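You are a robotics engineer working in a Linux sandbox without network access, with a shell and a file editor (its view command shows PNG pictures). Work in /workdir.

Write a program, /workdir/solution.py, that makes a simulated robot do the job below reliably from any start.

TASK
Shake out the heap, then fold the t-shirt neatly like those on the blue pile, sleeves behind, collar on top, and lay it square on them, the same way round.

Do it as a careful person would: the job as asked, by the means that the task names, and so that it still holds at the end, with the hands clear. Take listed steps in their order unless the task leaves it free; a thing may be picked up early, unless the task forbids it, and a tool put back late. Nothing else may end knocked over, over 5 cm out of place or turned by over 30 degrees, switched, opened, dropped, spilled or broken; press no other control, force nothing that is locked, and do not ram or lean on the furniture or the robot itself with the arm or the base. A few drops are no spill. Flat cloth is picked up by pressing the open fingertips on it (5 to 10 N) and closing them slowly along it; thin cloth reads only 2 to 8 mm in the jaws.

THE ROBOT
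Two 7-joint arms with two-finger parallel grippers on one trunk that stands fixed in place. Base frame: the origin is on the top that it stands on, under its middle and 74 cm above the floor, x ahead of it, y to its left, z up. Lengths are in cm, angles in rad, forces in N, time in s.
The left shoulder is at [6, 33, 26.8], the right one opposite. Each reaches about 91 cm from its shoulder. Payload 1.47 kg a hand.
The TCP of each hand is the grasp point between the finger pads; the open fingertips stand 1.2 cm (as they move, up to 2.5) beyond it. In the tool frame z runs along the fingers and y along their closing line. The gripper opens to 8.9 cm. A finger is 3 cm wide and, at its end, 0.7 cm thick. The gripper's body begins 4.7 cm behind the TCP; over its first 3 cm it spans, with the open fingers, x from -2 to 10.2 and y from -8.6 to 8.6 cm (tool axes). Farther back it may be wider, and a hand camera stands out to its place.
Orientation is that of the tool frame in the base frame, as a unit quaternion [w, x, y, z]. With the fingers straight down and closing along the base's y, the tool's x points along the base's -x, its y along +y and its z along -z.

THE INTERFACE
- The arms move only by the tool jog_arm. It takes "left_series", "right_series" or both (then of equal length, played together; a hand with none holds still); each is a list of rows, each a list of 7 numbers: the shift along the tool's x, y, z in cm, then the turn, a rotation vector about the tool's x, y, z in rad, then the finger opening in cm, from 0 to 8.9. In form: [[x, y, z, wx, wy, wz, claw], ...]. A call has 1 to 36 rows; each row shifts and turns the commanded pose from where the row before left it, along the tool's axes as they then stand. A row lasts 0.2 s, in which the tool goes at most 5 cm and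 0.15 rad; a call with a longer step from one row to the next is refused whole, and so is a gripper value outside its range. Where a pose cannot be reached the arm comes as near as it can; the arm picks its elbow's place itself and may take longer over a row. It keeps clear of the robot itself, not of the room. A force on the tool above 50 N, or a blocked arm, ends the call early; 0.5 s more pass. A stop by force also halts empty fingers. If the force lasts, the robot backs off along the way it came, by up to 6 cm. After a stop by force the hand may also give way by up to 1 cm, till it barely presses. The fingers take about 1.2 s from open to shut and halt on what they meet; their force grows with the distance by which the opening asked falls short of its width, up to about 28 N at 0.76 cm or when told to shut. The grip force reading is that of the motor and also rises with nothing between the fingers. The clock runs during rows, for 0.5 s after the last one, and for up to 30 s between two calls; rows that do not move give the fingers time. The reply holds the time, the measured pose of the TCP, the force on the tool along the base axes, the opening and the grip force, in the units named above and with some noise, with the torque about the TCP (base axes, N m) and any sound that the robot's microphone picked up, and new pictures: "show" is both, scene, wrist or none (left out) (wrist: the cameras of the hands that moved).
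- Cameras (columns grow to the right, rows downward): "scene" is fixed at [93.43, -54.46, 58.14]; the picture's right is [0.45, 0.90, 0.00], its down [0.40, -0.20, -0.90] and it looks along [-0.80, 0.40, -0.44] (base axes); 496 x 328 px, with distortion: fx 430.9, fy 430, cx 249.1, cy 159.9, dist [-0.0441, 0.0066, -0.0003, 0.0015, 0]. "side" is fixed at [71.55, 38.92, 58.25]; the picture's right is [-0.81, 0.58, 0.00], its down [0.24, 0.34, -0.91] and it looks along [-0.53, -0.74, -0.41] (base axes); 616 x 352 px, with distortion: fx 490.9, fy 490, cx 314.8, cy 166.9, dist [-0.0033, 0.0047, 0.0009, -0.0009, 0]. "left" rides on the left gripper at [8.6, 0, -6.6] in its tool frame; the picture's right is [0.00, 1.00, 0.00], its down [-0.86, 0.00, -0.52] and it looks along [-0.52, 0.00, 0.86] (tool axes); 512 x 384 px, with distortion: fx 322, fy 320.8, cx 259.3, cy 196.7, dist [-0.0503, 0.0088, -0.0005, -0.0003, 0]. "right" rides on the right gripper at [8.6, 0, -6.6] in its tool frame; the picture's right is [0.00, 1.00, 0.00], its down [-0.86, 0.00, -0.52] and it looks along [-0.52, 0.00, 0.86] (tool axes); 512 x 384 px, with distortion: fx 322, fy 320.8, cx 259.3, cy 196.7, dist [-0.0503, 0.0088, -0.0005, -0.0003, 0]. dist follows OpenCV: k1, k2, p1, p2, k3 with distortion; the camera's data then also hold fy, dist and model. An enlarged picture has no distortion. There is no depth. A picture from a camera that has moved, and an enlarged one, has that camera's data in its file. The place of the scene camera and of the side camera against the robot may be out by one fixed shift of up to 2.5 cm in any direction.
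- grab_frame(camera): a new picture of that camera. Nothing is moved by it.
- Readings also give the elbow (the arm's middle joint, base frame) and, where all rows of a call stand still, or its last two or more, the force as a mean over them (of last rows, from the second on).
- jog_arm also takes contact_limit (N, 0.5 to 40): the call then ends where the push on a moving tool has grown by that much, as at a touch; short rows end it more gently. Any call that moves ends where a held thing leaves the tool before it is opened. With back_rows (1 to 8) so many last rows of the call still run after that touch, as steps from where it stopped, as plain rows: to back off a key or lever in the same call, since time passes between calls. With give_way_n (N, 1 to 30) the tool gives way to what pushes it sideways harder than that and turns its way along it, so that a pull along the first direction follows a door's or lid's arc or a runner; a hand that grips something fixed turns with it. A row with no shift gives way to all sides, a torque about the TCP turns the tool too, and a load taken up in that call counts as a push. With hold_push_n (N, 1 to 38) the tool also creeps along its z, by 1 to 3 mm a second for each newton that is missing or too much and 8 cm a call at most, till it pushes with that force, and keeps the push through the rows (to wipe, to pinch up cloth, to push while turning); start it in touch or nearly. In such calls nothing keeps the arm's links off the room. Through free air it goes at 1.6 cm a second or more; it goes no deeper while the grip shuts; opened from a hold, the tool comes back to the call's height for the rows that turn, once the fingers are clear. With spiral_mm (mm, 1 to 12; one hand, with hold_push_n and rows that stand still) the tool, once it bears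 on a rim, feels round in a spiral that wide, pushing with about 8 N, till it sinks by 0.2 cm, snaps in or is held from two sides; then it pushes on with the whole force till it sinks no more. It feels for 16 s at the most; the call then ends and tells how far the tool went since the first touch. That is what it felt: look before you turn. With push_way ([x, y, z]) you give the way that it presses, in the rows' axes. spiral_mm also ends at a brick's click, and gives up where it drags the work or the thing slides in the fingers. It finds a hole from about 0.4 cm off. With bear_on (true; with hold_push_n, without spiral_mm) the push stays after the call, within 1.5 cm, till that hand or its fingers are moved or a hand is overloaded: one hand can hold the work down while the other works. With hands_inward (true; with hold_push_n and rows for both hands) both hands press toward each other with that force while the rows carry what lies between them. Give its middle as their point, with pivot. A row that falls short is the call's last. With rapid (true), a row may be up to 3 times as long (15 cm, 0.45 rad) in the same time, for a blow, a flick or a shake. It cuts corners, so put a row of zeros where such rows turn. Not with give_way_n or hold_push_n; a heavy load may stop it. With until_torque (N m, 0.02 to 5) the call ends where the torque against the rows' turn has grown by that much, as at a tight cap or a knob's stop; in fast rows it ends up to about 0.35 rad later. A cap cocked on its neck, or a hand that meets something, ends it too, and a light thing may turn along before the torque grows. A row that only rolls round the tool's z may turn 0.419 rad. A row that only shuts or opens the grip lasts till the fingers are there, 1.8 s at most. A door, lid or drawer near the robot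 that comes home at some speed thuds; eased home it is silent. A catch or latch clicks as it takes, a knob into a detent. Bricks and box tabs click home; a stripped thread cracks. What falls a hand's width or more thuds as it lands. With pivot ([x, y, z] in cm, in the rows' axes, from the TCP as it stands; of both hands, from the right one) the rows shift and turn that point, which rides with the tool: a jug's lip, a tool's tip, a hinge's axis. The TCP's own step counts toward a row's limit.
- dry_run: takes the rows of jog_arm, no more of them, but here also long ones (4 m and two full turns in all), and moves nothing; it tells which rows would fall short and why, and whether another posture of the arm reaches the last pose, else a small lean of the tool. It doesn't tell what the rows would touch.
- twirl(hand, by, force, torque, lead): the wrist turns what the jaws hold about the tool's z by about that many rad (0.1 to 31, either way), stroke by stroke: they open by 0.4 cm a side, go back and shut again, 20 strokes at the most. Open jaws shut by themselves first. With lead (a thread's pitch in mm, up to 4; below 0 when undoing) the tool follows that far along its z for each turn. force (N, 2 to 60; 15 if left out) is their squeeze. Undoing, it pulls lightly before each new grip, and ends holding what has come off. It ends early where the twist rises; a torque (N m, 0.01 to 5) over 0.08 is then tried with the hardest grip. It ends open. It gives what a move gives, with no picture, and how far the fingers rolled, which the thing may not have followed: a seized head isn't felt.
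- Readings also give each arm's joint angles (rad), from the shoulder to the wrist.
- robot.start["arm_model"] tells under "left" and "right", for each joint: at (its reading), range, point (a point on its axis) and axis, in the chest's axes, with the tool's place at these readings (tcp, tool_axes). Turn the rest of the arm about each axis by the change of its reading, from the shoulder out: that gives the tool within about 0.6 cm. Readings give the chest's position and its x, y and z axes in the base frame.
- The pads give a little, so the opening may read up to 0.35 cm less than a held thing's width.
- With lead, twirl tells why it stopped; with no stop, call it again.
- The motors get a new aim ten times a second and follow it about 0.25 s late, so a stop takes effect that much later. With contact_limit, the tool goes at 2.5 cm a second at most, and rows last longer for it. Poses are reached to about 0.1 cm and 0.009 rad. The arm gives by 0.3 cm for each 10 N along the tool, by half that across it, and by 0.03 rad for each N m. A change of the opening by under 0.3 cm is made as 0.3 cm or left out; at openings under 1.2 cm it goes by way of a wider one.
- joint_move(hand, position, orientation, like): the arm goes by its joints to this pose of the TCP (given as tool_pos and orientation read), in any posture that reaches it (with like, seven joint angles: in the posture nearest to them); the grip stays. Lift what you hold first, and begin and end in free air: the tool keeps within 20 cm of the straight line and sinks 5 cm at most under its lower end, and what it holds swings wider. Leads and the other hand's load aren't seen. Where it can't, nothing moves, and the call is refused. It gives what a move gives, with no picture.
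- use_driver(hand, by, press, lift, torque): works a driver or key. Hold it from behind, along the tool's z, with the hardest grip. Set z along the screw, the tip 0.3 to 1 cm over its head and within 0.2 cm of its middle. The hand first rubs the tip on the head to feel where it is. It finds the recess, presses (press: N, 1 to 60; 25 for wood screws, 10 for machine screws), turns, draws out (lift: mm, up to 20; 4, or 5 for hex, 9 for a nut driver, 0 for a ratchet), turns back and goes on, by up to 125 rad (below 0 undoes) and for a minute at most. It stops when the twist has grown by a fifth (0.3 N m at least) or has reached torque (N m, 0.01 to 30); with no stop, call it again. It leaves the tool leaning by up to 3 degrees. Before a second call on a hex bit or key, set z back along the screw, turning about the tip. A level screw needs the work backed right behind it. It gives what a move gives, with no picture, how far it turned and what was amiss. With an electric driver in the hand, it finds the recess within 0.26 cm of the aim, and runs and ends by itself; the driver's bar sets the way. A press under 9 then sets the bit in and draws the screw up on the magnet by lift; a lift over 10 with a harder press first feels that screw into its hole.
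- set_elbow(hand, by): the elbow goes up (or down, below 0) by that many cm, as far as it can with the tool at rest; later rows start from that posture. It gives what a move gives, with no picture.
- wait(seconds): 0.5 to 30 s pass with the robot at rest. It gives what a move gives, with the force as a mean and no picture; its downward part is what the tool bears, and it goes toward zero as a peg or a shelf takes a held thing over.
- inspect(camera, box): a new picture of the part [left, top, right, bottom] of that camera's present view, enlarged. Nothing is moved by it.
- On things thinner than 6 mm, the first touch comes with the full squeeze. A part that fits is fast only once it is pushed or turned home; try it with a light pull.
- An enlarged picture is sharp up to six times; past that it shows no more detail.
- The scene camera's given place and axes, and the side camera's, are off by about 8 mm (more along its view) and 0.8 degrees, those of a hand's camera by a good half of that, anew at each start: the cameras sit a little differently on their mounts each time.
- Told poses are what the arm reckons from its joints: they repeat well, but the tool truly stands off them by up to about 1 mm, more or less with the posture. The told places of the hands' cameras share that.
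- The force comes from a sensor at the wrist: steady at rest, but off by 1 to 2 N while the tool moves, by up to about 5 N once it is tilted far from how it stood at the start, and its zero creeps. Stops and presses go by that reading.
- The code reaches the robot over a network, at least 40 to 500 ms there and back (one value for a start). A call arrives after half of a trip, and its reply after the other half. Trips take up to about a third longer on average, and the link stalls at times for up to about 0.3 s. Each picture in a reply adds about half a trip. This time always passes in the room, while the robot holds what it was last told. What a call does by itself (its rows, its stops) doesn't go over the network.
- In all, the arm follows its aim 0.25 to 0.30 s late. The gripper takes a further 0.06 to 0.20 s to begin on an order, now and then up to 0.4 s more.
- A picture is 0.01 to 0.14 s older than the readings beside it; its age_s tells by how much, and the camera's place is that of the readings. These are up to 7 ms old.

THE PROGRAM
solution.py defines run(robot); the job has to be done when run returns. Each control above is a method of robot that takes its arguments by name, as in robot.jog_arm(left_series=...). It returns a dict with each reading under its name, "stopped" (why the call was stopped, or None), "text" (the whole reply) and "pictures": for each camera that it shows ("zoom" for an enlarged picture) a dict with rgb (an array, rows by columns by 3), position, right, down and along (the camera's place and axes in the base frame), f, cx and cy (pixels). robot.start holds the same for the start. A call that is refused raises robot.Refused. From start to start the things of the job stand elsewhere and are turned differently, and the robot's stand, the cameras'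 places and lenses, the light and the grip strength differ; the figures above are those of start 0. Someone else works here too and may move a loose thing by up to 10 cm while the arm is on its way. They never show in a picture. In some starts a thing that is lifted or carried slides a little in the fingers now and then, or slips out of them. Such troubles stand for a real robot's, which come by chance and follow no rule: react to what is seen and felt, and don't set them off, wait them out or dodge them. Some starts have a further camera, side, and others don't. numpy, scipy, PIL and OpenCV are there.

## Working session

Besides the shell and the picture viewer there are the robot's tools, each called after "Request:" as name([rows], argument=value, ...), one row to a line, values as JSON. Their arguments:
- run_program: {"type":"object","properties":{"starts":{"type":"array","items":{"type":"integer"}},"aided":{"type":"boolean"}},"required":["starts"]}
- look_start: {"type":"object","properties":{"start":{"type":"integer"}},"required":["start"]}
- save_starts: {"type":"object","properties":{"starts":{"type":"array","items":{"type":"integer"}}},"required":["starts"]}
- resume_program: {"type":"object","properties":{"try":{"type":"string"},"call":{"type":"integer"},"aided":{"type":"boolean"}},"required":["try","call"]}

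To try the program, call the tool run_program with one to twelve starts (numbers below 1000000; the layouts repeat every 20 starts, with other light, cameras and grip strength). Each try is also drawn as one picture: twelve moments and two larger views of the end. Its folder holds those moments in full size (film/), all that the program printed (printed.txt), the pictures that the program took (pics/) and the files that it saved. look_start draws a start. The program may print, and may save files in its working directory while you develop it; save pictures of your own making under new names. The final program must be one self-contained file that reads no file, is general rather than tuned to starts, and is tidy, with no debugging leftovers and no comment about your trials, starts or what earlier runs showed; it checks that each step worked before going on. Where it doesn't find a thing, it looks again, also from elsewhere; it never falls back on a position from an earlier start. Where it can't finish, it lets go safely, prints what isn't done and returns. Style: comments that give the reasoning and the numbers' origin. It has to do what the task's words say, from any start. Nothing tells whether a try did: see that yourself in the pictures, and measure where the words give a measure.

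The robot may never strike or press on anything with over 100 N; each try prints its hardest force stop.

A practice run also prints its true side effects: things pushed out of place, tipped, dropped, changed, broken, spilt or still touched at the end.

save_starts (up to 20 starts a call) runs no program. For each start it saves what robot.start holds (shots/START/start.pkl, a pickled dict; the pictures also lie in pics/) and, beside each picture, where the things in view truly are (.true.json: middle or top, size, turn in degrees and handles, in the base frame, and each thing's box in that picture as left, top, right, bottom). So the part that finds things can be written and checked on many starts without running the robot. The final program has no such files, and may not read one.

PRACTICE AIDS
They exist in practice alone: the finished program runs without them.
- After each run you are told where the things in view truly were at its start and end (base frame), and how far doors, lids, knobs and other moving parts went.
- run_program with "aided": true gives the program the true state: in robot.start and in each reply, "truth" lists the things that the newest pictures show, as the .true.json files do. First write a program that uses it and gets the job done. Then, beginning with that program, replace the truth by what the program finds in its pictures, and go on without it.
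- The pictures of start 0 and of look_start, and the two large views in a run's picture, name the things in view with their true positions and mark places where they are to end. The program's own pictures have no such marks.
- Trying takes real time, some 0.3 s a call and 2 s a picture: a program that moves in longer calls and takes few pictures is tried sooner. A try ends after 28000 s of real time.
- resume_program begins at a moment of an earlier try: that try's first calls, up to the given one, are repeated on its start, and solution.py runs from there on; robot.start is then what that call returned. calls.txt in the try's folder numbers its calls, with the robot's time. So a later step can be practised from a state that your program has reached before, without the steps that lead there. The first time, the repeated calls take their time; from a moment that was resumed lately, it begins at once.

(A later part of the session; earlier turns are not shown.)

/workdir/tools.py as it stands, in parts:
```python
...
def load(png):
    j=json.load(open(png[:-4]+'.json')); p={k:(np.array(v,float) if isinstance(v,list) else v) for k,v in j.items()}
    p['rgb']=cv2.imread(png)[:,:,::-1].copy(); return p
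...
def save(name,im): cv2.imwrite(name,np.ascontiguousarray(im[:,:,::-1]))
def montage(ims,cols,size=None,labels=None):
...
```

```bash
cd /workdir/dev; cat see.py acts.py
```

```text
PX = 4.0
ORIGIN = np.array([-20.0, -70.0])
GRID = np.stack(np.meshgrid(ORIGIN[0] + np.arange(460) / PX, ORIGIN[1] + np.arange(560) / PX), -1)


def project(pic, P):
    d = np.asarray(P, float) - pic["position"]
    depth = np.maximum(d @ pic["along"], 1e-3)
    x, y = np.clip(d @ pic["right"] / depth, -1.6, 1.6), np.clip(d @ pic["down"] / depth, -1.6, 1.6)
    k1, k2, p1, p2, k3 = pic.get("dist", np.zeros(5))
    r2 = x * x + y * y
    g = 1 + r2 * (k1 + r2 * (k2 + r2 * k3))
    return np.stack([pic["cx"] + pic["f"] * (x * g + 2 * p1 * x * y + p2 * (r2 + 2 * x * x)),
                     pic["cy"] + pic.get("fy", pic["f"]) * (y * g + p1 * (r2 + 2 * y * y) + 2 * p2 * x * y)], -1)


def rays(pic, uv):
    K = np.array([[pic["f"], 0, pic["cx"]], [0, pic.get("fy", pic["f"]), pic["cy"]], [0, 0, 1.0]])
    n = cv2.undistortPoints(np.asarray(uv, float).reshape(-1, 1, 2), K, np.asarray(pic.get("dist", np.zeros(5)), float))[:, 0]
    return n[:, :1] * pic["right"] + n[:, 1:] * pic["down"] + pic["along"]


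def blueness(rgb):
    c = cv2.GaussianBlur(rgb.astype(np.float32), (0, 0), 0.7)
    return (c[..., 2] - c[..., 0]) / (c.sum(-1) + 30)


def disc(radius):
    n = 2 * int(round(radius * PX)) + 1
    return cv2.getStructuringElement(cv2.MORPH_ELLIPSE, (n, n))


def opened(mask, radius):
    return cv2.morphologyEx(mask.astype(np.uint8), cv2.MORPH_OPEN, disc(radius)) > 0


def grown(mask, radius):
    return cv2.dilate(mask.astype(np.uint8), disc(radius)) > 0


def depth_in(mask):
    """Signed distance to the mask's border in cm, positive inside."""
    m = mask.astype(np.uint8)
    return (cv2.distanceTransform(m, cv2.DIST_L2, 5) - cv2.distanceTransform(1 - m, cv2.DIST_L2, 5)) / PX


def sample(field, xy):
    ij = (np.asarray(xy, float)[..., :2] - ORIGIN) * PX
    return ndimage.map_coordinates(field, ij.reshape(-1, 2).T[::-1], order=1, mode="nearest").reshape(ij.shape[:-1])


def blobs(mask, least=20.0):
    n, lab, stats, _ = cv2.connectedComponentsWithStats(mask.astype(np.uint8))
    order = sorted(range(1, n), key=lambda i: -stats[i, 4])
    return [ndimage.binary_fill_holes(lab == i) for i in order if stats[i, 4] >= least * PX * PX]


def outline(mask):
    found, _ = cv2.findContours(mask.astype(np.uint8), cv2.RETR_EXTERNAL, cv2.CHAIN_APPROX_NONE)
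    return max(found, key=cv2.contourArea)[:, 0] / PX + ORIGIN


def fill(polygon):
    m = np.zeros(GRID.shape[:2], np.uint8)
    cv2.fillPoly(m, [np.round((np.asarray(polygon) - ORIGIN) * PX * 16).astype(np.int32)], 1, shift=4)
    return m > 0


class TopView:
    """A picture redrawn as seen straight from above, for things at height z."""

    def __init__(self, pic, z=0.0):
        self.pic = pic
        uv = project(pic, lift3(GRID, z)).astype(np.float32)
        rgb = pic["rgb"]
        blue = blueness(rgb)
        dark = cv2.GaussianBlur(rgb.max(-1), (0, 0), 1.5) < 110
        # The fingers are the dark, colourless things that reach in from the picture's lower edge.
        lab, _ = ndimage.label(dark & (np.abs(blue) < 0.1))
        fingers = np.isin(lab, lab[-1][lab[-1] > 0])
        fingers[:int(0.6 * len(lab))] = False
        clear = 1 - cv2.dilate(fingers.astype(np.uint8), np.ones((9, 9), np.uint8))
        warp = lambda im: cv2.remap(im, uv[..., 0], uv[..., 1], cv2.INTER_LINEAR)
        self.rgb = warp(rgb)
        self.seen = warp(clear.astype(np.float32)) > 0.99
        self.tint = warp(blue)
        self.blue = (self.tint > 0.11) & self.seen


def table_top(views):
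    """The table: pale and colourless, or covered with blue cloth, where the floor is brown."""
    pale = np.zeros(GRID.shape[:2], bool)
    floor = pale.copy()
    for v in views:
        pale |= v.seen & ((v.tint > -0.085) & (v.rgb.max(-1) > 110) | v.blue)
        floor |= v.seen & (v.tint < -0.11)
    top = blobs(opened(pale & ~floor, 1.5))[0]
    hull = cv2.convexHull(outline(top).astype(np.float32))[:, 0]
    return fill(hull)


def tips(mask, radius=6.0):
    """Parts that stick out of the cloth's bulk: (how far, the outermost point, its direction)."""
    bulk = opened(mask, radius)
    if not bulk.any():
        bulk = opened(mask, 0.7 * depth_in(mask).max())
    edge = outline(mask)
    out = -sample(depth_in(bulk), edge)
    found = []
    for i in np.flatnonzero(out == ndimage.maximum_filter1d(out, int(12 * PX), mode="wrap")):
        near = GRID[mask & (np.linalg.norm(GRID - edge[i], axis=-1) < 6)]
        found.append((float(out[i]), edge[i], unit(edge[i] - near.mean(0))))
    return sorted(found, key=lambda t: -t[0])



class Pose2:
    """Places the shirt's pattern: u across it, v from the hem up, the back of the neck at the origin."""

    def __init__(self, origin, collar):
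        self.origin, self.collar = np.asarray(origin, float), collar
        self.up = heading(collar)
        self.across = heading(collar - np.pi / 2)

    def __call__(self, u, v):
        return self.origin + u * self.across + (v - 64.0) * self.up


def short(have, want):
    return np.maximum(want - have, 0.0) ** 2


def distance(h, xy):
    return np.linalg.norm(xy - SHOULDER[h][:2], axis=-1)


def best_pose(cost, collars):
    x, y, a = np.meshgrid(np.arange(5, 66.0), np.arange(-40, 31.0), np.radians(collars), indexing="ij")
    poses = Pose2(np.stack([x.ravel(), y.ravel()], -1), a.ravel())
    costs = cost(poses)
    i = np.argmin(costs)
    return Pose2(poses.origin[i], poses.collar[i]), costs[i]


class Desk:
    def __init__(self, table, pile):
        stands = np.linalg.norm(GRID, axis=-1) < 5.5
        for h in HANDS:
            stands |= distance(h, GRID) < 7.0
        self.table, self.pile = table, pile
        self.inside = depth_in(table)
        self.off_stands = -depth_in(stands)
        self.off_pile = -depth_in(pile)

    def bare(self, p, room=6.0):
        return short(sample(self.off_pile, p), room) + short(sample(self.inside, p), room - 1) + short(sample(self.off_stands, p), room)

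    def borne(self, p):
        return 0.3 * short(sample(self.inside, p), 0.0) + short(sample(self.off_stands, p), 2.0)

    def handy(self, h, p, least=23.0, most=66.0):
        return short(distance(h, p), least) + short(most, distance(h, p)) + short(np.linalg.norm(p, axis=-1), 19.0) + short(p[..., 0], 14.0)

    def for_top_edge(self):
        def cost(s):
            c = 0.01 * np.degrees(s.collar - np.pi) ** 2 / 10
            for h in HANDS:
                c = c + self.bare(s(SIDE[h] * 19, 62), 7.0) + self.handy(h, s(SIDE[h] * 19, 62))
            c = c + self.bare(s(0, 60)) + self.handy("left", s(33, 68), 22) + self.handy("right", s(-33, 56), 26)
            return c + self.borne(s(33, 56)) + 0.02 * np.abs(s.origin[:, 0] - 25)
        return best_pose(cost, np.arange(150, 211, 5))

    def for_cross_fold(self, grip):
        def cost(s):
            a, b = s(-14.3, 56), s(-14.3, 31)
            c = self.bare(a) + self.bare(b) + self.bare(s(-14.3, 64), 3.0)
            c = c + np.minimum(*[self.handy(h, a) + self.handy(OTHER[h], b) for h in HANDS])
            for h in HANDS:
                u = SIDE[h]
                c = c + self.handy(h, s(u * grip, 63)) + self.handy(h, s(u * grip, 30), 23, 76)
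                c = c + self.borne(s(u * 24, 62)) + self.borne(s(u * 24, 29)) + 0.3 * self.borne(s(u * 31, 52))
                c = c + 0.01 * sum(short(sample(self.off_pile, s(u * 24, v)), 0.0) for v in (30, 45, 60))
            return c + 0.3 * short(17.0, s(grip, 63)[:, 1]) + self.borne(s(0, 66)) + 0.002 * np.degrees(s.collar - np.pi) ** 2 / 10
        return best_pose(cost, np.arange(120, 231, 5))


class Acts(Bot):
    def pinch(self, spots, opening=4.5, thick=0.4):
        """spots: hand -> (xy, yaw)."""
        reach = tip_reach(opening) + thick
        self.go({h: to(lift3(p, 14.0), yaw, claw=opening) for h, (p, yaw) in spots.items()},
                {**{h: to(lift3(p, reach + 2.0)) for h, (p, yaw) in spots.items()}, "v": 4},
                {**{h: to(lift3(p, reach + 0.2)) for h, (p, yaw) in spots.items()}, "v": 1})
        steps = [o for o in (5.2, 4.4, 3.6, 2.8, 2.0, 1.3) if o < opening - 0.3] + [0.0]
        self.go(*[{h: to(claw=o) for h in spots} for o in steps], hold_push_n=6)
        self.log("pinched")

    def release(self, hands, opening=4.0):
        self.go({h: to(claw=opening) for h in hands}, {**{h: to(self.pos(h) + 10 * UP) for h in hands}, "v": 3.5})
        self.log("released")

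    def stretch(self, most, force=3.0):
        l, r = self.pos("left"), self.pos("right")
        d = unit(l - r)
        more = (most - np.linalg.norm(l - r)) / 2
        self.go({"left": to(l + more * d), "right": to(r - more * d), "v": 0.5}, contact_limit=force)
        span = float(np.linalg.norm(self.pos("left") - self.pos("right")))
        self.log("stretched %.1f" % span)
        return span

    def shake(self, hands, way, times=2):
        here = {h: (self.pos(h), yaw_and_lean(self.rot(h))[1]) for h in hands}
        legs = []
        for _ in range(times):
            for shift in (way, 0.0):
                legs += [{**{h: to(p + shift, lean=lean) for h, (p, lean) in here.items()}, "v": 14}, {"n": 1}]
        self.go(*legs, rapid=True)
        self.log("shaken")
```

```bash
cd /workdir/dev; cat e6.py; cat ids.py; cat dbg.py; cat ../lg
```

```text
VAR = {  # grip u, inset, opening, hem target v, A offset, J opening, tilt
    0: (19, 1.5, 4.5, 59, 2.5, 4.5, 0.6), 9: (17, 1.0, 3.0, 61, 2.5, 6.0, 0.6), 14: (22, 2.3, 4.5, 58, 3.0, 6.0, 0.0), 17: (19, 0.5, 4.5, 61, 2.0, 4.5, 0.75),
    1: (19, 1.5, 4.5, 59, 2.5, 4.5, 0.6), 2: (17, 1.0, 3.0, 61, 2.5, 6.0, 0.6), 5: (22, 2.3, 4.5, 58, 3.0, 6.0, 0.0), 8: (19, 0.5, 4.5, 61, 2.0, 4.5, 0.75),
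    12: (22, 1.0, 3.0, 59, 2.5, 6.0, 0.6), 15: (15, 1.5, 4.5, 59, 4.0, 4.5, 0.6), 19: (19, 2.0, 3.0, 58, 2.0, 3.5, 0.3), 6: (25, 1.5, 4.5, 60, 2.5, 4.5, 0.6)}
TOP = np.array([(0, 64), (4, 64.4), (7, 65.4), (9, 66.5), (14.3, 64.4), (23, 62), (35.5, 56)])


def run(robot):
    b = Acts(robot)
    try:
        trial(b, robot)
    except Trouble as e:
        b.log("TROUBLE", e)


def trial(b, robot):
    sid = start_id(robot)
    grip, inset, opening, hem_v, a_off, j_open, tilt = VAR[sid]
    truth = {"pile": max([t for t in robot.start["truth"] if t["name"].startswith("folded")], key=lambda t: t["centre"][2])}
    def look(h):
        pic = b.snap(h)
        for t in b.shot.get("truth", []):
            if t["name"] == "blue t-shirt":
                truth.update(t)
                b.log("look", h, {k: t[k] for k in ("own_corners", "neck", "lies_open", "top_z")})
            elif t["centre"][2] > 2:
                truth["pile"] = t
        return pic
    like = [0.3, -0.2, 0, 1.6, 0, 1.3, 0]
    b.swing("right", eye_at([44, -30, 66], 0.0), like)
    b.swing("left", eye_at([44, 12, 62], 1.2), like)
    views = [TopView(look(h), 1.5) for h in HANDS]
    table = table_top(views)
    parts = blobs(views[0].blue | views[1].blue, 100)
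    pile, heap = parts[0], parts[1]
    desk = Desk(table, pile)
    _, tip, d = tips(heap)[0]
    aside = eye_at([40, -52, 52], 0.3)
    b.go({"left": eye_at(lift3(tip, 32), angle(outward("left", tip)) + 0.5), "right": aside})
    v = TopView(look("left"), 1.5)
    heap = max(blobs(v.blue), key=lambda m: (m & heap).sum())
    _, tip, d = min(tips(heap)[:2], key=lambda t: np.linalg.norm(t[1] - tip))
    g = tip - 1.2 * d
    b.pinch({"left": (g, easy_yaw("left", g, angle(d), 2 * np.pi) if distance("left", g) < 70 else angle(outward("left", g)))})
    c = GRID[heap].mean(0)
    P = np.array([33, -17.0])
    b.go({"left": to(lift3((g + c) / 2, 25))}, {"left": to(lift3((c + P) / 2, 55), -0.9)}, {"left": to([38, -10, 90])}); b.log("lifted")
    b.shake(["left"], -12 * UP)
    way = unit([0.1, 1])
    b.go({"left": to(lift3(P, 82))}, {"left": to(lift3(P + 32 * way, 52)), "v": 3.5}, {"right": eye_at(lift3(P + 2 * way, 38), 0.3)}); b.log("tip laid")
    v = TopView(look("right"), 1.0)
    m = max(blobs(v.blue & ~grown(pile, 1.5)), key=lambda m: (m & (np.linalg.norm(GRID - P - 10 * way, axis=-1) < 15)).sum())
    e = outline(m)
    tip = e[np.argmax(np.linalg.norm(e - b.pos("left")[:2], axis=1) - 100 * (np.linalg.norm(e - P, axis=1) > 20))]
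    d = unit(tip - GRID[m & (np.linalg.norm(GRID - tip, axis=-1) < 6)].mean(0))
    b.log("tip", tip, d)
    b.pinch({"right": (tip - 1.5 * d, easy_yaw("right", tip, angle(d)))})
    b.go({"right": to(lift3(tip, 30))}, {"left": to([34, 12, 56]), "right": to([34, -56, 56])}); b.log("diag")
    span = b.stretch(88)
    b.shake(HANDS, np.array([8, 0, -6.0]))
    b.snap("scene")
    # tilted lay
    s, cost = desk.for_top_edge()
    b.log("top edge", s.origin, np.degrees(s.collar), cost)
    slope = np.radians(32)
    lay = heading(s.collar + np.pi + np.radians(11))
    along = heading(s.collar + np.pi / 2 + np.radians(11))
    end = s(34.5, 55.5)
    def line(back, z):
        l = lift3(end - back * lay, z)
        return {"left": to(l), "right": to(l + (span - 0.5) * lift3(along * np.cos(slope), np.sin(slope)))}
    zl = 3.0 + (4.0 if sample(desk.off_pile, end) < 8 else 0)
    b.go(line(10, 30), {"n": 4}, {**line(15, 21), "v": 2.5}, {**line(-1, zl), "v": 3}); b.log("top laid")
    b.go({"right": to(lift3(s(-8, 38), 22)), "v": 3.5}, {"right": to(lift3(s(-8, 40), 10)), "v": 3.5})
    b.release(HANDS)
    b.go({"left": eye_at(lift3(s(0, 60), 46), 0.0), "right": aside})
    pic = look("left")
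    v = TopView(pic, 0.3)
    m = blobs(v.blue & ~grown(pile, 1.5))[0]
    depth = depth_in(m)
    us = np.arange(-22, 22.1, 1.0)
    vs = np.interp(np.abs(us), *TOP.T)
    neck = np.array(truth["neck"][:2])
    def res(x):
        q = Pose2(x[:2], x[2])
        return np.r_[sample(depth, q(us[:, None], vs[:, None])), 0.5 * (x[:2] - neck)]
    fit = min((optimize.least_squares(res, [*neck, s.collar + a], loss="soft_l1") for a in (-0.3, 0, 0.3)), key=lambda r: r.cost)
    top = Pose2(fit.x[:2], fit.x[2])
    b.log("fit", np.round(fit.x, 2), round(fit.cost, 1))
    spots = {}
    for h in HANDS:
        u = SIDE[h] * grip
        vv = np.interp(grip, *TOP.T) + np.arange(4, -5, -0.1)
        edge = vv[np.argmax(sample(depth, top(u, vv[:, None])) > 0)]
        yaw = top.collar + np.pi / 2 if h == "left" or sid % 2 else top.collar - np.pi / 2
        spots[h] = (top(u, edge - inset), easy_yaw(h, top(u, edge), yaw, 2 * np.pi))
        b.log("edge", h, round(edge, 1))
    grip_v = np.interp(grip, *TOP.T) - inset
    b.pinch(spots, opening)
    span = np.linalg.norm(b.pos("left") - b.pos("right"))
    turned = {h: b.yaw[h] - top.collar for h in HANDS}
    def held(q, back, z, wide=0.0):
        return {h: to(lift3(q(SIDE[h] * (span + wide) / 2, grip_v - back), z), q.collar + turned[h], way=-q.up) for h in HANDS}
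    top.collar = float(top.collar)
    mid = Pose2([36, -12], np.pi)
    b.go(held(top, 6, 25), held(mid, 0, 70, 0.5)); b.log("shoulders")
    b.shake(HANDS, np.array([8, 0, -3.0]))
    look("scene")
    f, cost = desk.for_cross_fold(grip)
    b.log("cross fold", f.origin, np.degrees(f.collar), cost)
    D = grip_v + 1.5
    h0 = grip_v - hem_v
    fold = hem_v / 2 + 2
    b.go(held(f, h0, D + 3, 0.5), {"n": 5}, {**held(f, h0, D - 1, 0.5), "v": 2}, {**held(f, h0 + fold, D - 1 - fold, 0.5), "v": 3})
    b.log("hem down"); look("right")
    b.go({**held(f, 12, 15, 0.5), "v": 3}); look("right")
    b.go({**held(f, 0, 3.5, 0.5), "v": 2.5}); b.log("crossed"); look("right")
    b.release(HANDS)
    b.go({"left": eye_at(lift3(f(0, 48), 52), easy_yaw("left", f(0, 48), f.collar + np.pi, 2 * np.pi)), "right": aside})
    pic = look("left")
    oc = np.array(truth["own_corners"])[:, :2]
    neck = np.array(truth["neck"][:2])
    q = Pose2(neck, f.collar)
    uv = np.c_[(oc - neck) @ q.across, 64 + (oc - neck) @ q.up]
    hem = uv[:2][np.argsort(uv[:2, 0])]
    v_hem = np.interp(-14.3, *hem.T)
    v = TopView(pic, 0.5)
    depth = depth_in(blobs(v.blue & ~grown(pile, 1.0))[0])
    vv = np.arange(45, 15, -0.1)
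    v_fold = vv[np.argmax(sample(depth, q(-14.3, vv[:, None])) < 0)]
    b.log("uv", np.round(uv, 1).tolist(), "hem %.1f fold %.1f" % (v_hem, v_fold))
    va, vb = min(v_hem, 63) - a_off, v_fold + 2.2
    p = Pose2(truth["pile"]["centre"][:2], np.radians(truth["pile"]["yaw"] + 90))
    p = Pose2(p.origin + p.up * ((64 - (66.5 + v_fold) / 2)), p.collar)
    near = "right" if p.collar > np.radians(160) else "left"
    at_v = {near: va, OTHER[near]: vb}
    spots = {h: (q(-14.0, at_v[h]), easy_yaw(h, q(-14, at_v[h]), q.collar)) for h in HANDS}
    b.pinch(spots, j_open, 0.8)
    turned = {h: b.yaw[h] - q.collar for h in HANDS}
    def ridge(q, u, z, lean=0.0):
        return {h: to(lift3(q(u, at_v[h] + (0.3 if h == near else -0.3)), z), q.collar + turned[h], lean * q.across, way=q.across) for h in HANDS}
    b.go({**ridge(q, -12, 12), "v": 2.5}, {**ridge(q, 0, 35), "v": 3.5}, ridge(q, 0, 57, 0.5)); b.log("J lifted")
    look("scene")
    top_z, H = 3.9, 50.5
    b.go(ridge(p, -7.5, top_z + H + 3, 0.6), {"n": 6}); b.log("J over"); look("scene")
    b.go({**ridge(p, -7.5, top_z + H - 1, 0.6), "v": 2}, {**ridge(p, 15, top_z + 29, 0.75), "v": 3}); b.log("J turn"); look("scene")
    b.go({**ridge(p, -9, top_z + 7, tilt), "v": 3}, {**ridge(p, -14.0, top_z + 3.0, tilt), "v": 2}); b.log("J laid")
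    back = {h: b.pos(h) - 5 * b.rot(h)[:, 2] for h in HANDS}
    b.go({h: to(claw=2.5) for h in HANDS}, {**{h: to(back[h], lean=tilt * p.across) for h in HANDS}, "v": 1.5}, {h: to(back[h] + 12 * UP) for h in HANDS})
    b.go({"right": to([30, -30, 35], 0.0, claw=OPEN), "left": to(b.pos("left") + 15 * UP)}, {"left": eye_at(lift3(p(0, 48), 46), p.collar - np.pi / 2)})
    look("left")
    b.log("pile", truth["pile"]["centre"], truth["pile"]["yaw"])
IDS = {0: (46.23, -2.25), 1: (45.05, 10.35), 2: (38.15, 9.07), 3: (36.82, 13.23), 4: (45.38, -9.03), 5: (37.19, 12.31), 6: (44.72, 12.04), 7: (36.55, 14.25), 8: (38.62, 6.38), 9: (31.93, -2.9), 10: (37.07, 12.6), 11: (37.02, 12.73), 12: (38.2, 8.7), 13: (37.35, 11.74), 14: (46.19, -2.53), 15: (38.33, 8.21), 16: (38.17, 8.67), 17: (38.68, -6.13), 18: (36.62, 13.82), 19: (37.68, 10.63)}
def start_id(robot):
    p = robot.start['left_tool_pos']
    return min(IDS, key=lambda s: abs(IDS[s][0]-p[0])+abs(IDS[s][1]-p[1]))

import sys; sys.path.insert(0,'/workdir'); sys.path.insert(0,'/workdir/dev')
import tools, glob, pickle, json
from tools import load, save, montage
def disp(im):
    "map image -> display (x up, y left)"
    return np.ascontiguousarray(im.transpose(1,0,*range(2,im.ndim))[::-1,::-1])
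def px(xy): return tuple(int(round(v)) for v in (np.asarray(xy)[:2]-ORIGIN)*PX)
def cont(im,mask,col):
    cv2.drawContours(im,cv2.findContours(mask.astype(np.uint8),cv2.RETR_LIST,cv2.CHAIN_APPROX_NONE)[0],-1,col,1)
def show(im): return tools.grid(disp(im),-20,95,-70,70)
def pics(run,cam): return sorted(glob.glob(f'/workdir/runs/{run}/pics/*_{cam}.png'))
#!/bin/bash
# lg RUN STARTS... : compact log
r=$1; shift
for s in "$@"; do echo == $s; sed -E 's/ f\[[^]]*\]//g; s/^\[t ([0-9]+)\.[0-9] w [0-9]+\] /\1 /; s/, /,/g' /workdir/runs/${r}_start$s/log.txt | cut -c1-${W:-300}; done
```

```bash
cd /workdir/dev; cat armk.py; cat mock.py
```

```text
class Arm:
    def __init__(self, model, chest):
        self.at = np.array(model["at"])
        self.range = np.array(model["range"])
        self.point = np.array(model["point"]) + chest
        self.axis = np.array([unit(a) for a in model["axis"]])
        self.tcp = np.array(model["tcp"]) + chest
        self.axes = np.array(model["tool_axes"]).T
        self.shoulder = self.point[0]

    def forward(self, q):
        R, t = np.eye(3), np.zeros(3)
        pts, axs = [], []
        for p, a, d in zip(self.point, self.axis, np.asarray(q) - self.at):
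            pts.append(R @ p + t)
            axs.append(R @ a)
            K = np.array([[0, -a[2], a[1]], [a[2], 0, -a[0]], [-a[1], a[0], 0]])
            J = np.eye(3) + np.sin(d) * K + (1 - np.cos(d)) * K @ K
            t = t + R @ (p - J @ p)
            R = R @ J
        return R @ self.tcp + t, R @ self.axes, np.array(pts), np.array(axs)

    def solve(self, p, R, q, rounds=60):
        q = np.array(q, float)
        for _ in range(rounds):
            at, M, pts, axs = self.forward(q)
            err = np.r_[p - at, 30 * Rotation.from_matrix(R @ M.T).as_rotvec()]
            if np.linalg.norm(err) < 0.05:
                break
            J = np.vstack([np.cross(axs, at - pts).T, 30 * axs.T])
            step = J.T @ np.linalg.solve(J @ J.T + 4 * np.eye(6), err)
            q = np.clip(q + step * min(1, 0.3 / np.abs(step).max()), self.range[:, 0] + 0.05, self.range[:, 1] - 0.05)
        return q, float(np.linalg.norm(err))


import sys,os,inspect
src=open(sys.argv[1]).read(); exec(src)
for f in ('armk','dbg'): exec(open(f'/workdir/dev/{f}.py').read())
os.makedirs('/tmp/mock',exist_ok=True); os.chdir('/tmp/mock')
def segd(a,b,c,d):
    t=np.linspace(0,1,8)[:,None]; return np.linalg.norm((a+t*(b-a))[:,None]-(c+t*(d-c))[None],axis=-1).min()
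SH=[(24,0),(24,41),(31,40),(35.5,56),(23,62),(14.3,64.4),(9,66.5),(0,64)]
SH=SH+[(-u,v) for u,v in SH[::-1]]
class Mock:
    class Refused(Exception): pass
    def __init__(s,sid):
        s.sid=sid; s.start=d=pickle.load(open(f'/workdir/shots/{sid}/start.pkl','rb')); s.r=dict(d); s.n=0
        s.A={h:Arm(d['arm_model'][h],np.array(d['chest position'])) for h in HANDS}
        s.q={h:np.array(d[h+'_joint angles']) for h in HANDS}
        s.P={h:s.A[h].forward(s.q[h])[:2] for h in HANDS}
        V=[TopView(load(pics(f'004_start{sid}',c)[1]),1.5) for c in HANDS]
        s.table=table_top(V); s.pile,s.heap=blobs(V[0].blue|V[1].blue,100)[:2]
        T=sum([json.load(open(f))['things'] for f in glob.glob(f'/workdir/shots/{sid}/pics/*.true.json')],[])
        s.pt=max([t for t in T if t['name'].startswith('folded')],key=lambda t:t['centre'][2])
        s.start['truth']=[s.pt]
        s.panel=(np.array([.08,-.94,-.33]),-66.3) if s.pt['yaw']<60 else (np.array([.75,-.574,-.326]),-57.)
    def out(s):
        for h in HANDS:
            p,R=s.P[h]; x,y,z,w=Rotation.from_matrix(R).as_quat()
            s.r[h+'_tool_pos']=p.tolist(); s.r[h+'_orientation']=[w,x,y,z]; s.r[h+'_elbow']=s.A[h].forward(s.q[h])[2][3].tolist()
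        s.r['stopped']=None; return dict(s.r)
    def check(s):
        C={}
        for h in HANDS:
            at,M,pts,_=s.A[h].forward(s.q[h]); C[h]=[pts[0],pts[3],pts[5],pts[6],at-5*M[:,2]]
        pan=min(s.panel[0]@p-s.panel[1] for p in C['left'][1:])
        gap=min(segd(*C['left'][i:i+2],*C['right'][j:j+2]) for i in range(4) for j in range(4))
        pole=min(segd(*C[h][i:i+2],np.zeros(3),100*UP) for i in range(4) for h in HANDS)
        return pan,gap,pole
    def jog_arm(s,left_series=None,right_series=None,**kw):
        ser={'left':left_series,'right':right_series}; worst={h:0 for h in HANDS}; cl=[]; dq=0
        for i in range(len(left_series or right_series)):
            for h in HANDS:
                if ser[h]:
                    r=np.array(ser[h][i]); p,R=s.P[h]; k=3 if kw.get('rapid') else 1
                    assert np.linalg.norm(r[:3])<=5*k and np.linalg.norm(r[3:6])<=.15*k
                    s.P[h]=(p+R@r[:3],R@Rotation.from_rotvec(r[3:6]).as_matrix())
                    q0=s.q[h].copy(); q0[2]*=0.9
                    q,e=s.A[h].solve(*s.P[h],q0,25); dq=max(dq,np.abs(q-s.q[h]).max()/k); s.q[h]=q; worst[h]=max(worst[h],e)
            cl.append(s.check())
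            if 'contact_limit' in kw and np.linalg.norm(s.P['left'][0]-s.P['right'][0])>78.4: break
        cl=np.min(cl,0); s.n+=1
        bad=max(worst.values())>0.5 or cl[0]<17.5 or cl[1]<19 or cl[2]<12 or dq>0.4
        if bad: print('  call',s.n,'line',[f.lineno for f in inspect.stack() if f.function in('trial',)],'ik',{h[0]:round(w,1) for h,w in worst.items()},'panel %.0f gap %.0f pole %.0f'%tuple(cl),'dq %.2f'%dq,*[np.round(s.P[h][0]).astype(int) for h in HANDS])
        return s.out()
    def joint_move(s,hand,position,orientation,like):
        w,x,y,z=orientation; s.P[hand]=(np.array(position),Rotation.from_quat([x,y,z,w]).as_matrix())
        s.q[hand],e=s.A[hand].solve(*s.P[hand],like,200)
        print('  swing',hand,round(e,1),np.round(s.q[hand],1),np.round(s.check()))
        return s.out()
    def grab_frame(s,camera):
        L=[f for f in inspect.stack() if f.function=='trial'][0].frame.f_locals
        if camera=='scene': return dict(s.out(),pictures={camera:None})
        p,R=s.P[camera]; pic=dict(s.start['pictures'][camera])
        pic.update(position=p+R@CAM_AT,right=R[:,1],down=R@[-.856,0,-.517],along=R@[-.517,0,.856])
        im=np.zeros(GRID.shape[:2]+(3,),np.uint8); im[:]=(140,90,50); im[s.table]=190; im[s.pile]=(50,70,170)
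        t=dict(name='blue t-shirt',own_corners=[],neck=[],lies_open=0,top_z=0)
        if 'f' in L:
            q=L['f']; m=fill([q(u,max(v,29.5)) for u,v in SH]); t.update(neck=q(0,64).tolist(),own_corners=[q(u,v).tolist() for u,v in((24,59),(-24,59),(35,56),(-35,56))])
        elif 's' in L: q=L['s']; m=fill([q(u,max(v,35)) for u,v in SH]); t.update(neck=q(0,64).tolist())
        elif 'P' in L: m=fill([(33,-20),(40,-5),(40,5),(26,5),(26,-5)])
        else: m=s.heap
        im[m]=(50,70,170)
        uv=np.stack(np.meshgrid(np.arange(512),np.arange(384)),-1).reshape(-1,2); r=rays(pic,uv)
        xy=((pic['position']+r*((1-pic['position'][2])/np.minimum(r[:,2],-.01))[:,None])[:,:2]-ORIGIN)*PX
        xy=xy.reshape(384,512,2).astype(np.float32)
        pic['rgb']=cv2.remap(im,xy[...,0],xy[...,1],cv2.INTER_LINEAR,borderValue=(140,90,50))
        return dict(s.out(),pictures={camera:pic},truth=[t,s.pt])
for sid in map(int,sys.argv[2:]):
    print(sid); open('log.txt','w'); run(Mock(sid))
```

```bash
cd /workdir; cat tools.py; ls runs | tail -40; ls runs/009_start8/pics runs/005_start9/pics | head -60
```

```text
import numpy as np, cv2, json, pickle, glob
def load(png):
    j=json.load(open(png[:-4]+'.json')); p={k:(np.array(v,float) if isinstance(v,list) else v) for k,v in j.items()}
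    p['rgb']=cv2.imread(png)[:,:,::-1].copy(); return p
def project(p,P):
    P=np.asarray(P,float); d=P-p['position']
    z=d@p['along']; zz=np.where(z>1e-3,z,np.nan); x=d@p['right']/zz; y=d@p['down']/zz
    k=p.get('dist'); 
    if k is not None:
        r2=x*x+y*y; g=1+k[0]*r2+k[1]*r2*r2+k[4]*r2**3
        bad=r2>2.5
        x,y=x*g+2*k[2]*x*y+k[3]*(r2+2*x*x), y*g+k[2]*(r2+2*y*y)+2*k[3]*x*y
        x=np.where(bad,np.nan,x)
    return np.stack([p['cx']+p['f']*x,p['cy']+p.get('fy',p['f'])*y],-1)
def ortho(p,x0=-30,x1=100,y0=-75,y1=75,s=4,z=0):
    xs=x1-(np.arange(int((x1-x0)*s))+.5)/s; ys=y1-(np.arange(int((y1-y0)*s))+.5)/s
    X,Y=np.meshgrid(xs,ys,indexing='ij'); uv=np.nan_to_num(project(p,np.stack([X,Y,np.full_like(X,z)],-1)),nan=-9).astype(np.float32)
    return cv2.remap(p['rgb'],uv[...,0],uv[...,1],cv2.INTER_LINEAR)
def grid(im,x0=-30,x1=100,y0=-75,y1=75,s=4):
    im=im.copy(); o=im.copy()
    for x in range(int(np.ceil(x0/10))*10,int(x1)+1,10):
        r=int((x1-x)*s); cv2.line(o,(0,r),(im.shape[1],r),(0,255,0),1); cv2.putText(im,str(x),(2,r-2),0,.35,(255,255,0),1)
    for y in range(int(np.ceil(y0/10))*10,int(y1)+1,10):
        c=int((y1-y)*s); cv2.line(o,(c,0),(c,im.shape[0]),(0,255,0),1); cv2.putText(im,str(y),(c+2,10),0,.35,(255,255,0),1)
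    return cv2.addWeighted(im,.75,o,.25,0)
def save(name,im): cv2.imwrite(name,np.ascontiguousarray(im[:,:,::-1]))
def montage(ims,cols,size=None,labels=None):
    size=size or ims[0].shape[1::-1]; out=[]
    for i,im in enumerate(ims):
        if im.ndim==2: im=np.dstack([im]*3)
        k=min(size[0]/im.shape[1],size[1]/im.shape[0]); r=cv2.resize(im,(int(im.shape[1]*k),int(im.shape[0]*k)),interpolation=cv2.INTER_AREA if k<1 else cv2.INTER_CUBIC)
        t=np.zeros((size[1],size[0],3),np.uint8); t[:r.shape[0],:r.shape[1]]=r
        if labels is not None: cv2.putText(t,str(labels[i]),(4,16),0,.5,(0,0,0),3); cv2.putText(t,str(labels[i]),(4,16),0,.5,(255,255,0),1)
        out.append(t)
    while len(out)%cols: out.append(np.zeros_like(out[0]))
    return np.vstack([np.hstack(out[i:i+cols]) for i in range(0,len(out),cols)])
002_start1
003_start1
003_start2
003_start3
003_start5
003_start6
003_start7
004_start0
004_start1
004_start12
004_start14
004_start15
004_start17
004_start19
004_start2
004_start4
004_start5
004_start8
004_start9
005_start0
005_start1
005_start12
005_start2
005_start5
005_start9
006_start9
007_start0
007_start1
007_start5
007_start9
008_start12
008_start8
008_start9
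009_start12
009_start8
009_start9
runs/005_start9/pics:
000_left.json
000_left.png
000_right.json
000_right.png
000_scene.json
000_scene.png
000_side.json
000_side.png
004_left.json
004_left.png
005_right.json
005_right.png
007_right.json
007_right.png
014_left.json
014_left.png

runs/009_start8/pics:
000_left.json
000_left.png
000_right.json
000_right.png
000_scene.json
000_scene.png
000_side.json
000_side.png
004_right.json
004_right.png
005_left.json
005_left.png
016_scene.json
016_scene.png
030_scene.json
030_scene.png
047_scene.json
047_scene.png
```

View /workdir/start0/pics/000_scene.png

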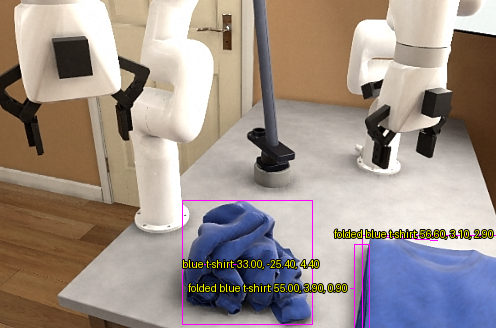

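```bash
cd /workdir; python3 -c "
from tools import *
ims=[load(f)['rgb'] for f in ['runs/009_start8/pics/005_left.png','runs/009_start8/pics/004_right.png','runs/009_start9/pics/005_left.png','runs/009_start9/pics/004_right.png']]
save('v/o.jpg',montage(ims,2,(640,480)))
"; cat runs/005_start9/calls.txt | cut -c1-150 | head -40
```

```text
1 3.3 s joint_move
2 6.8 s joint_move
3 6.8 s grab_frame
4 7.1 s grab_frame
5 9.5 s jog_arm
6 9.6 s grab_frame
7 13.7 s jog_arm
8 16.7 s jog_arm
9 22.3 s jog_arm
10 25.2 s jog_arm
11 25.3 s grab_frame
12 26.7 s jog_arm
```

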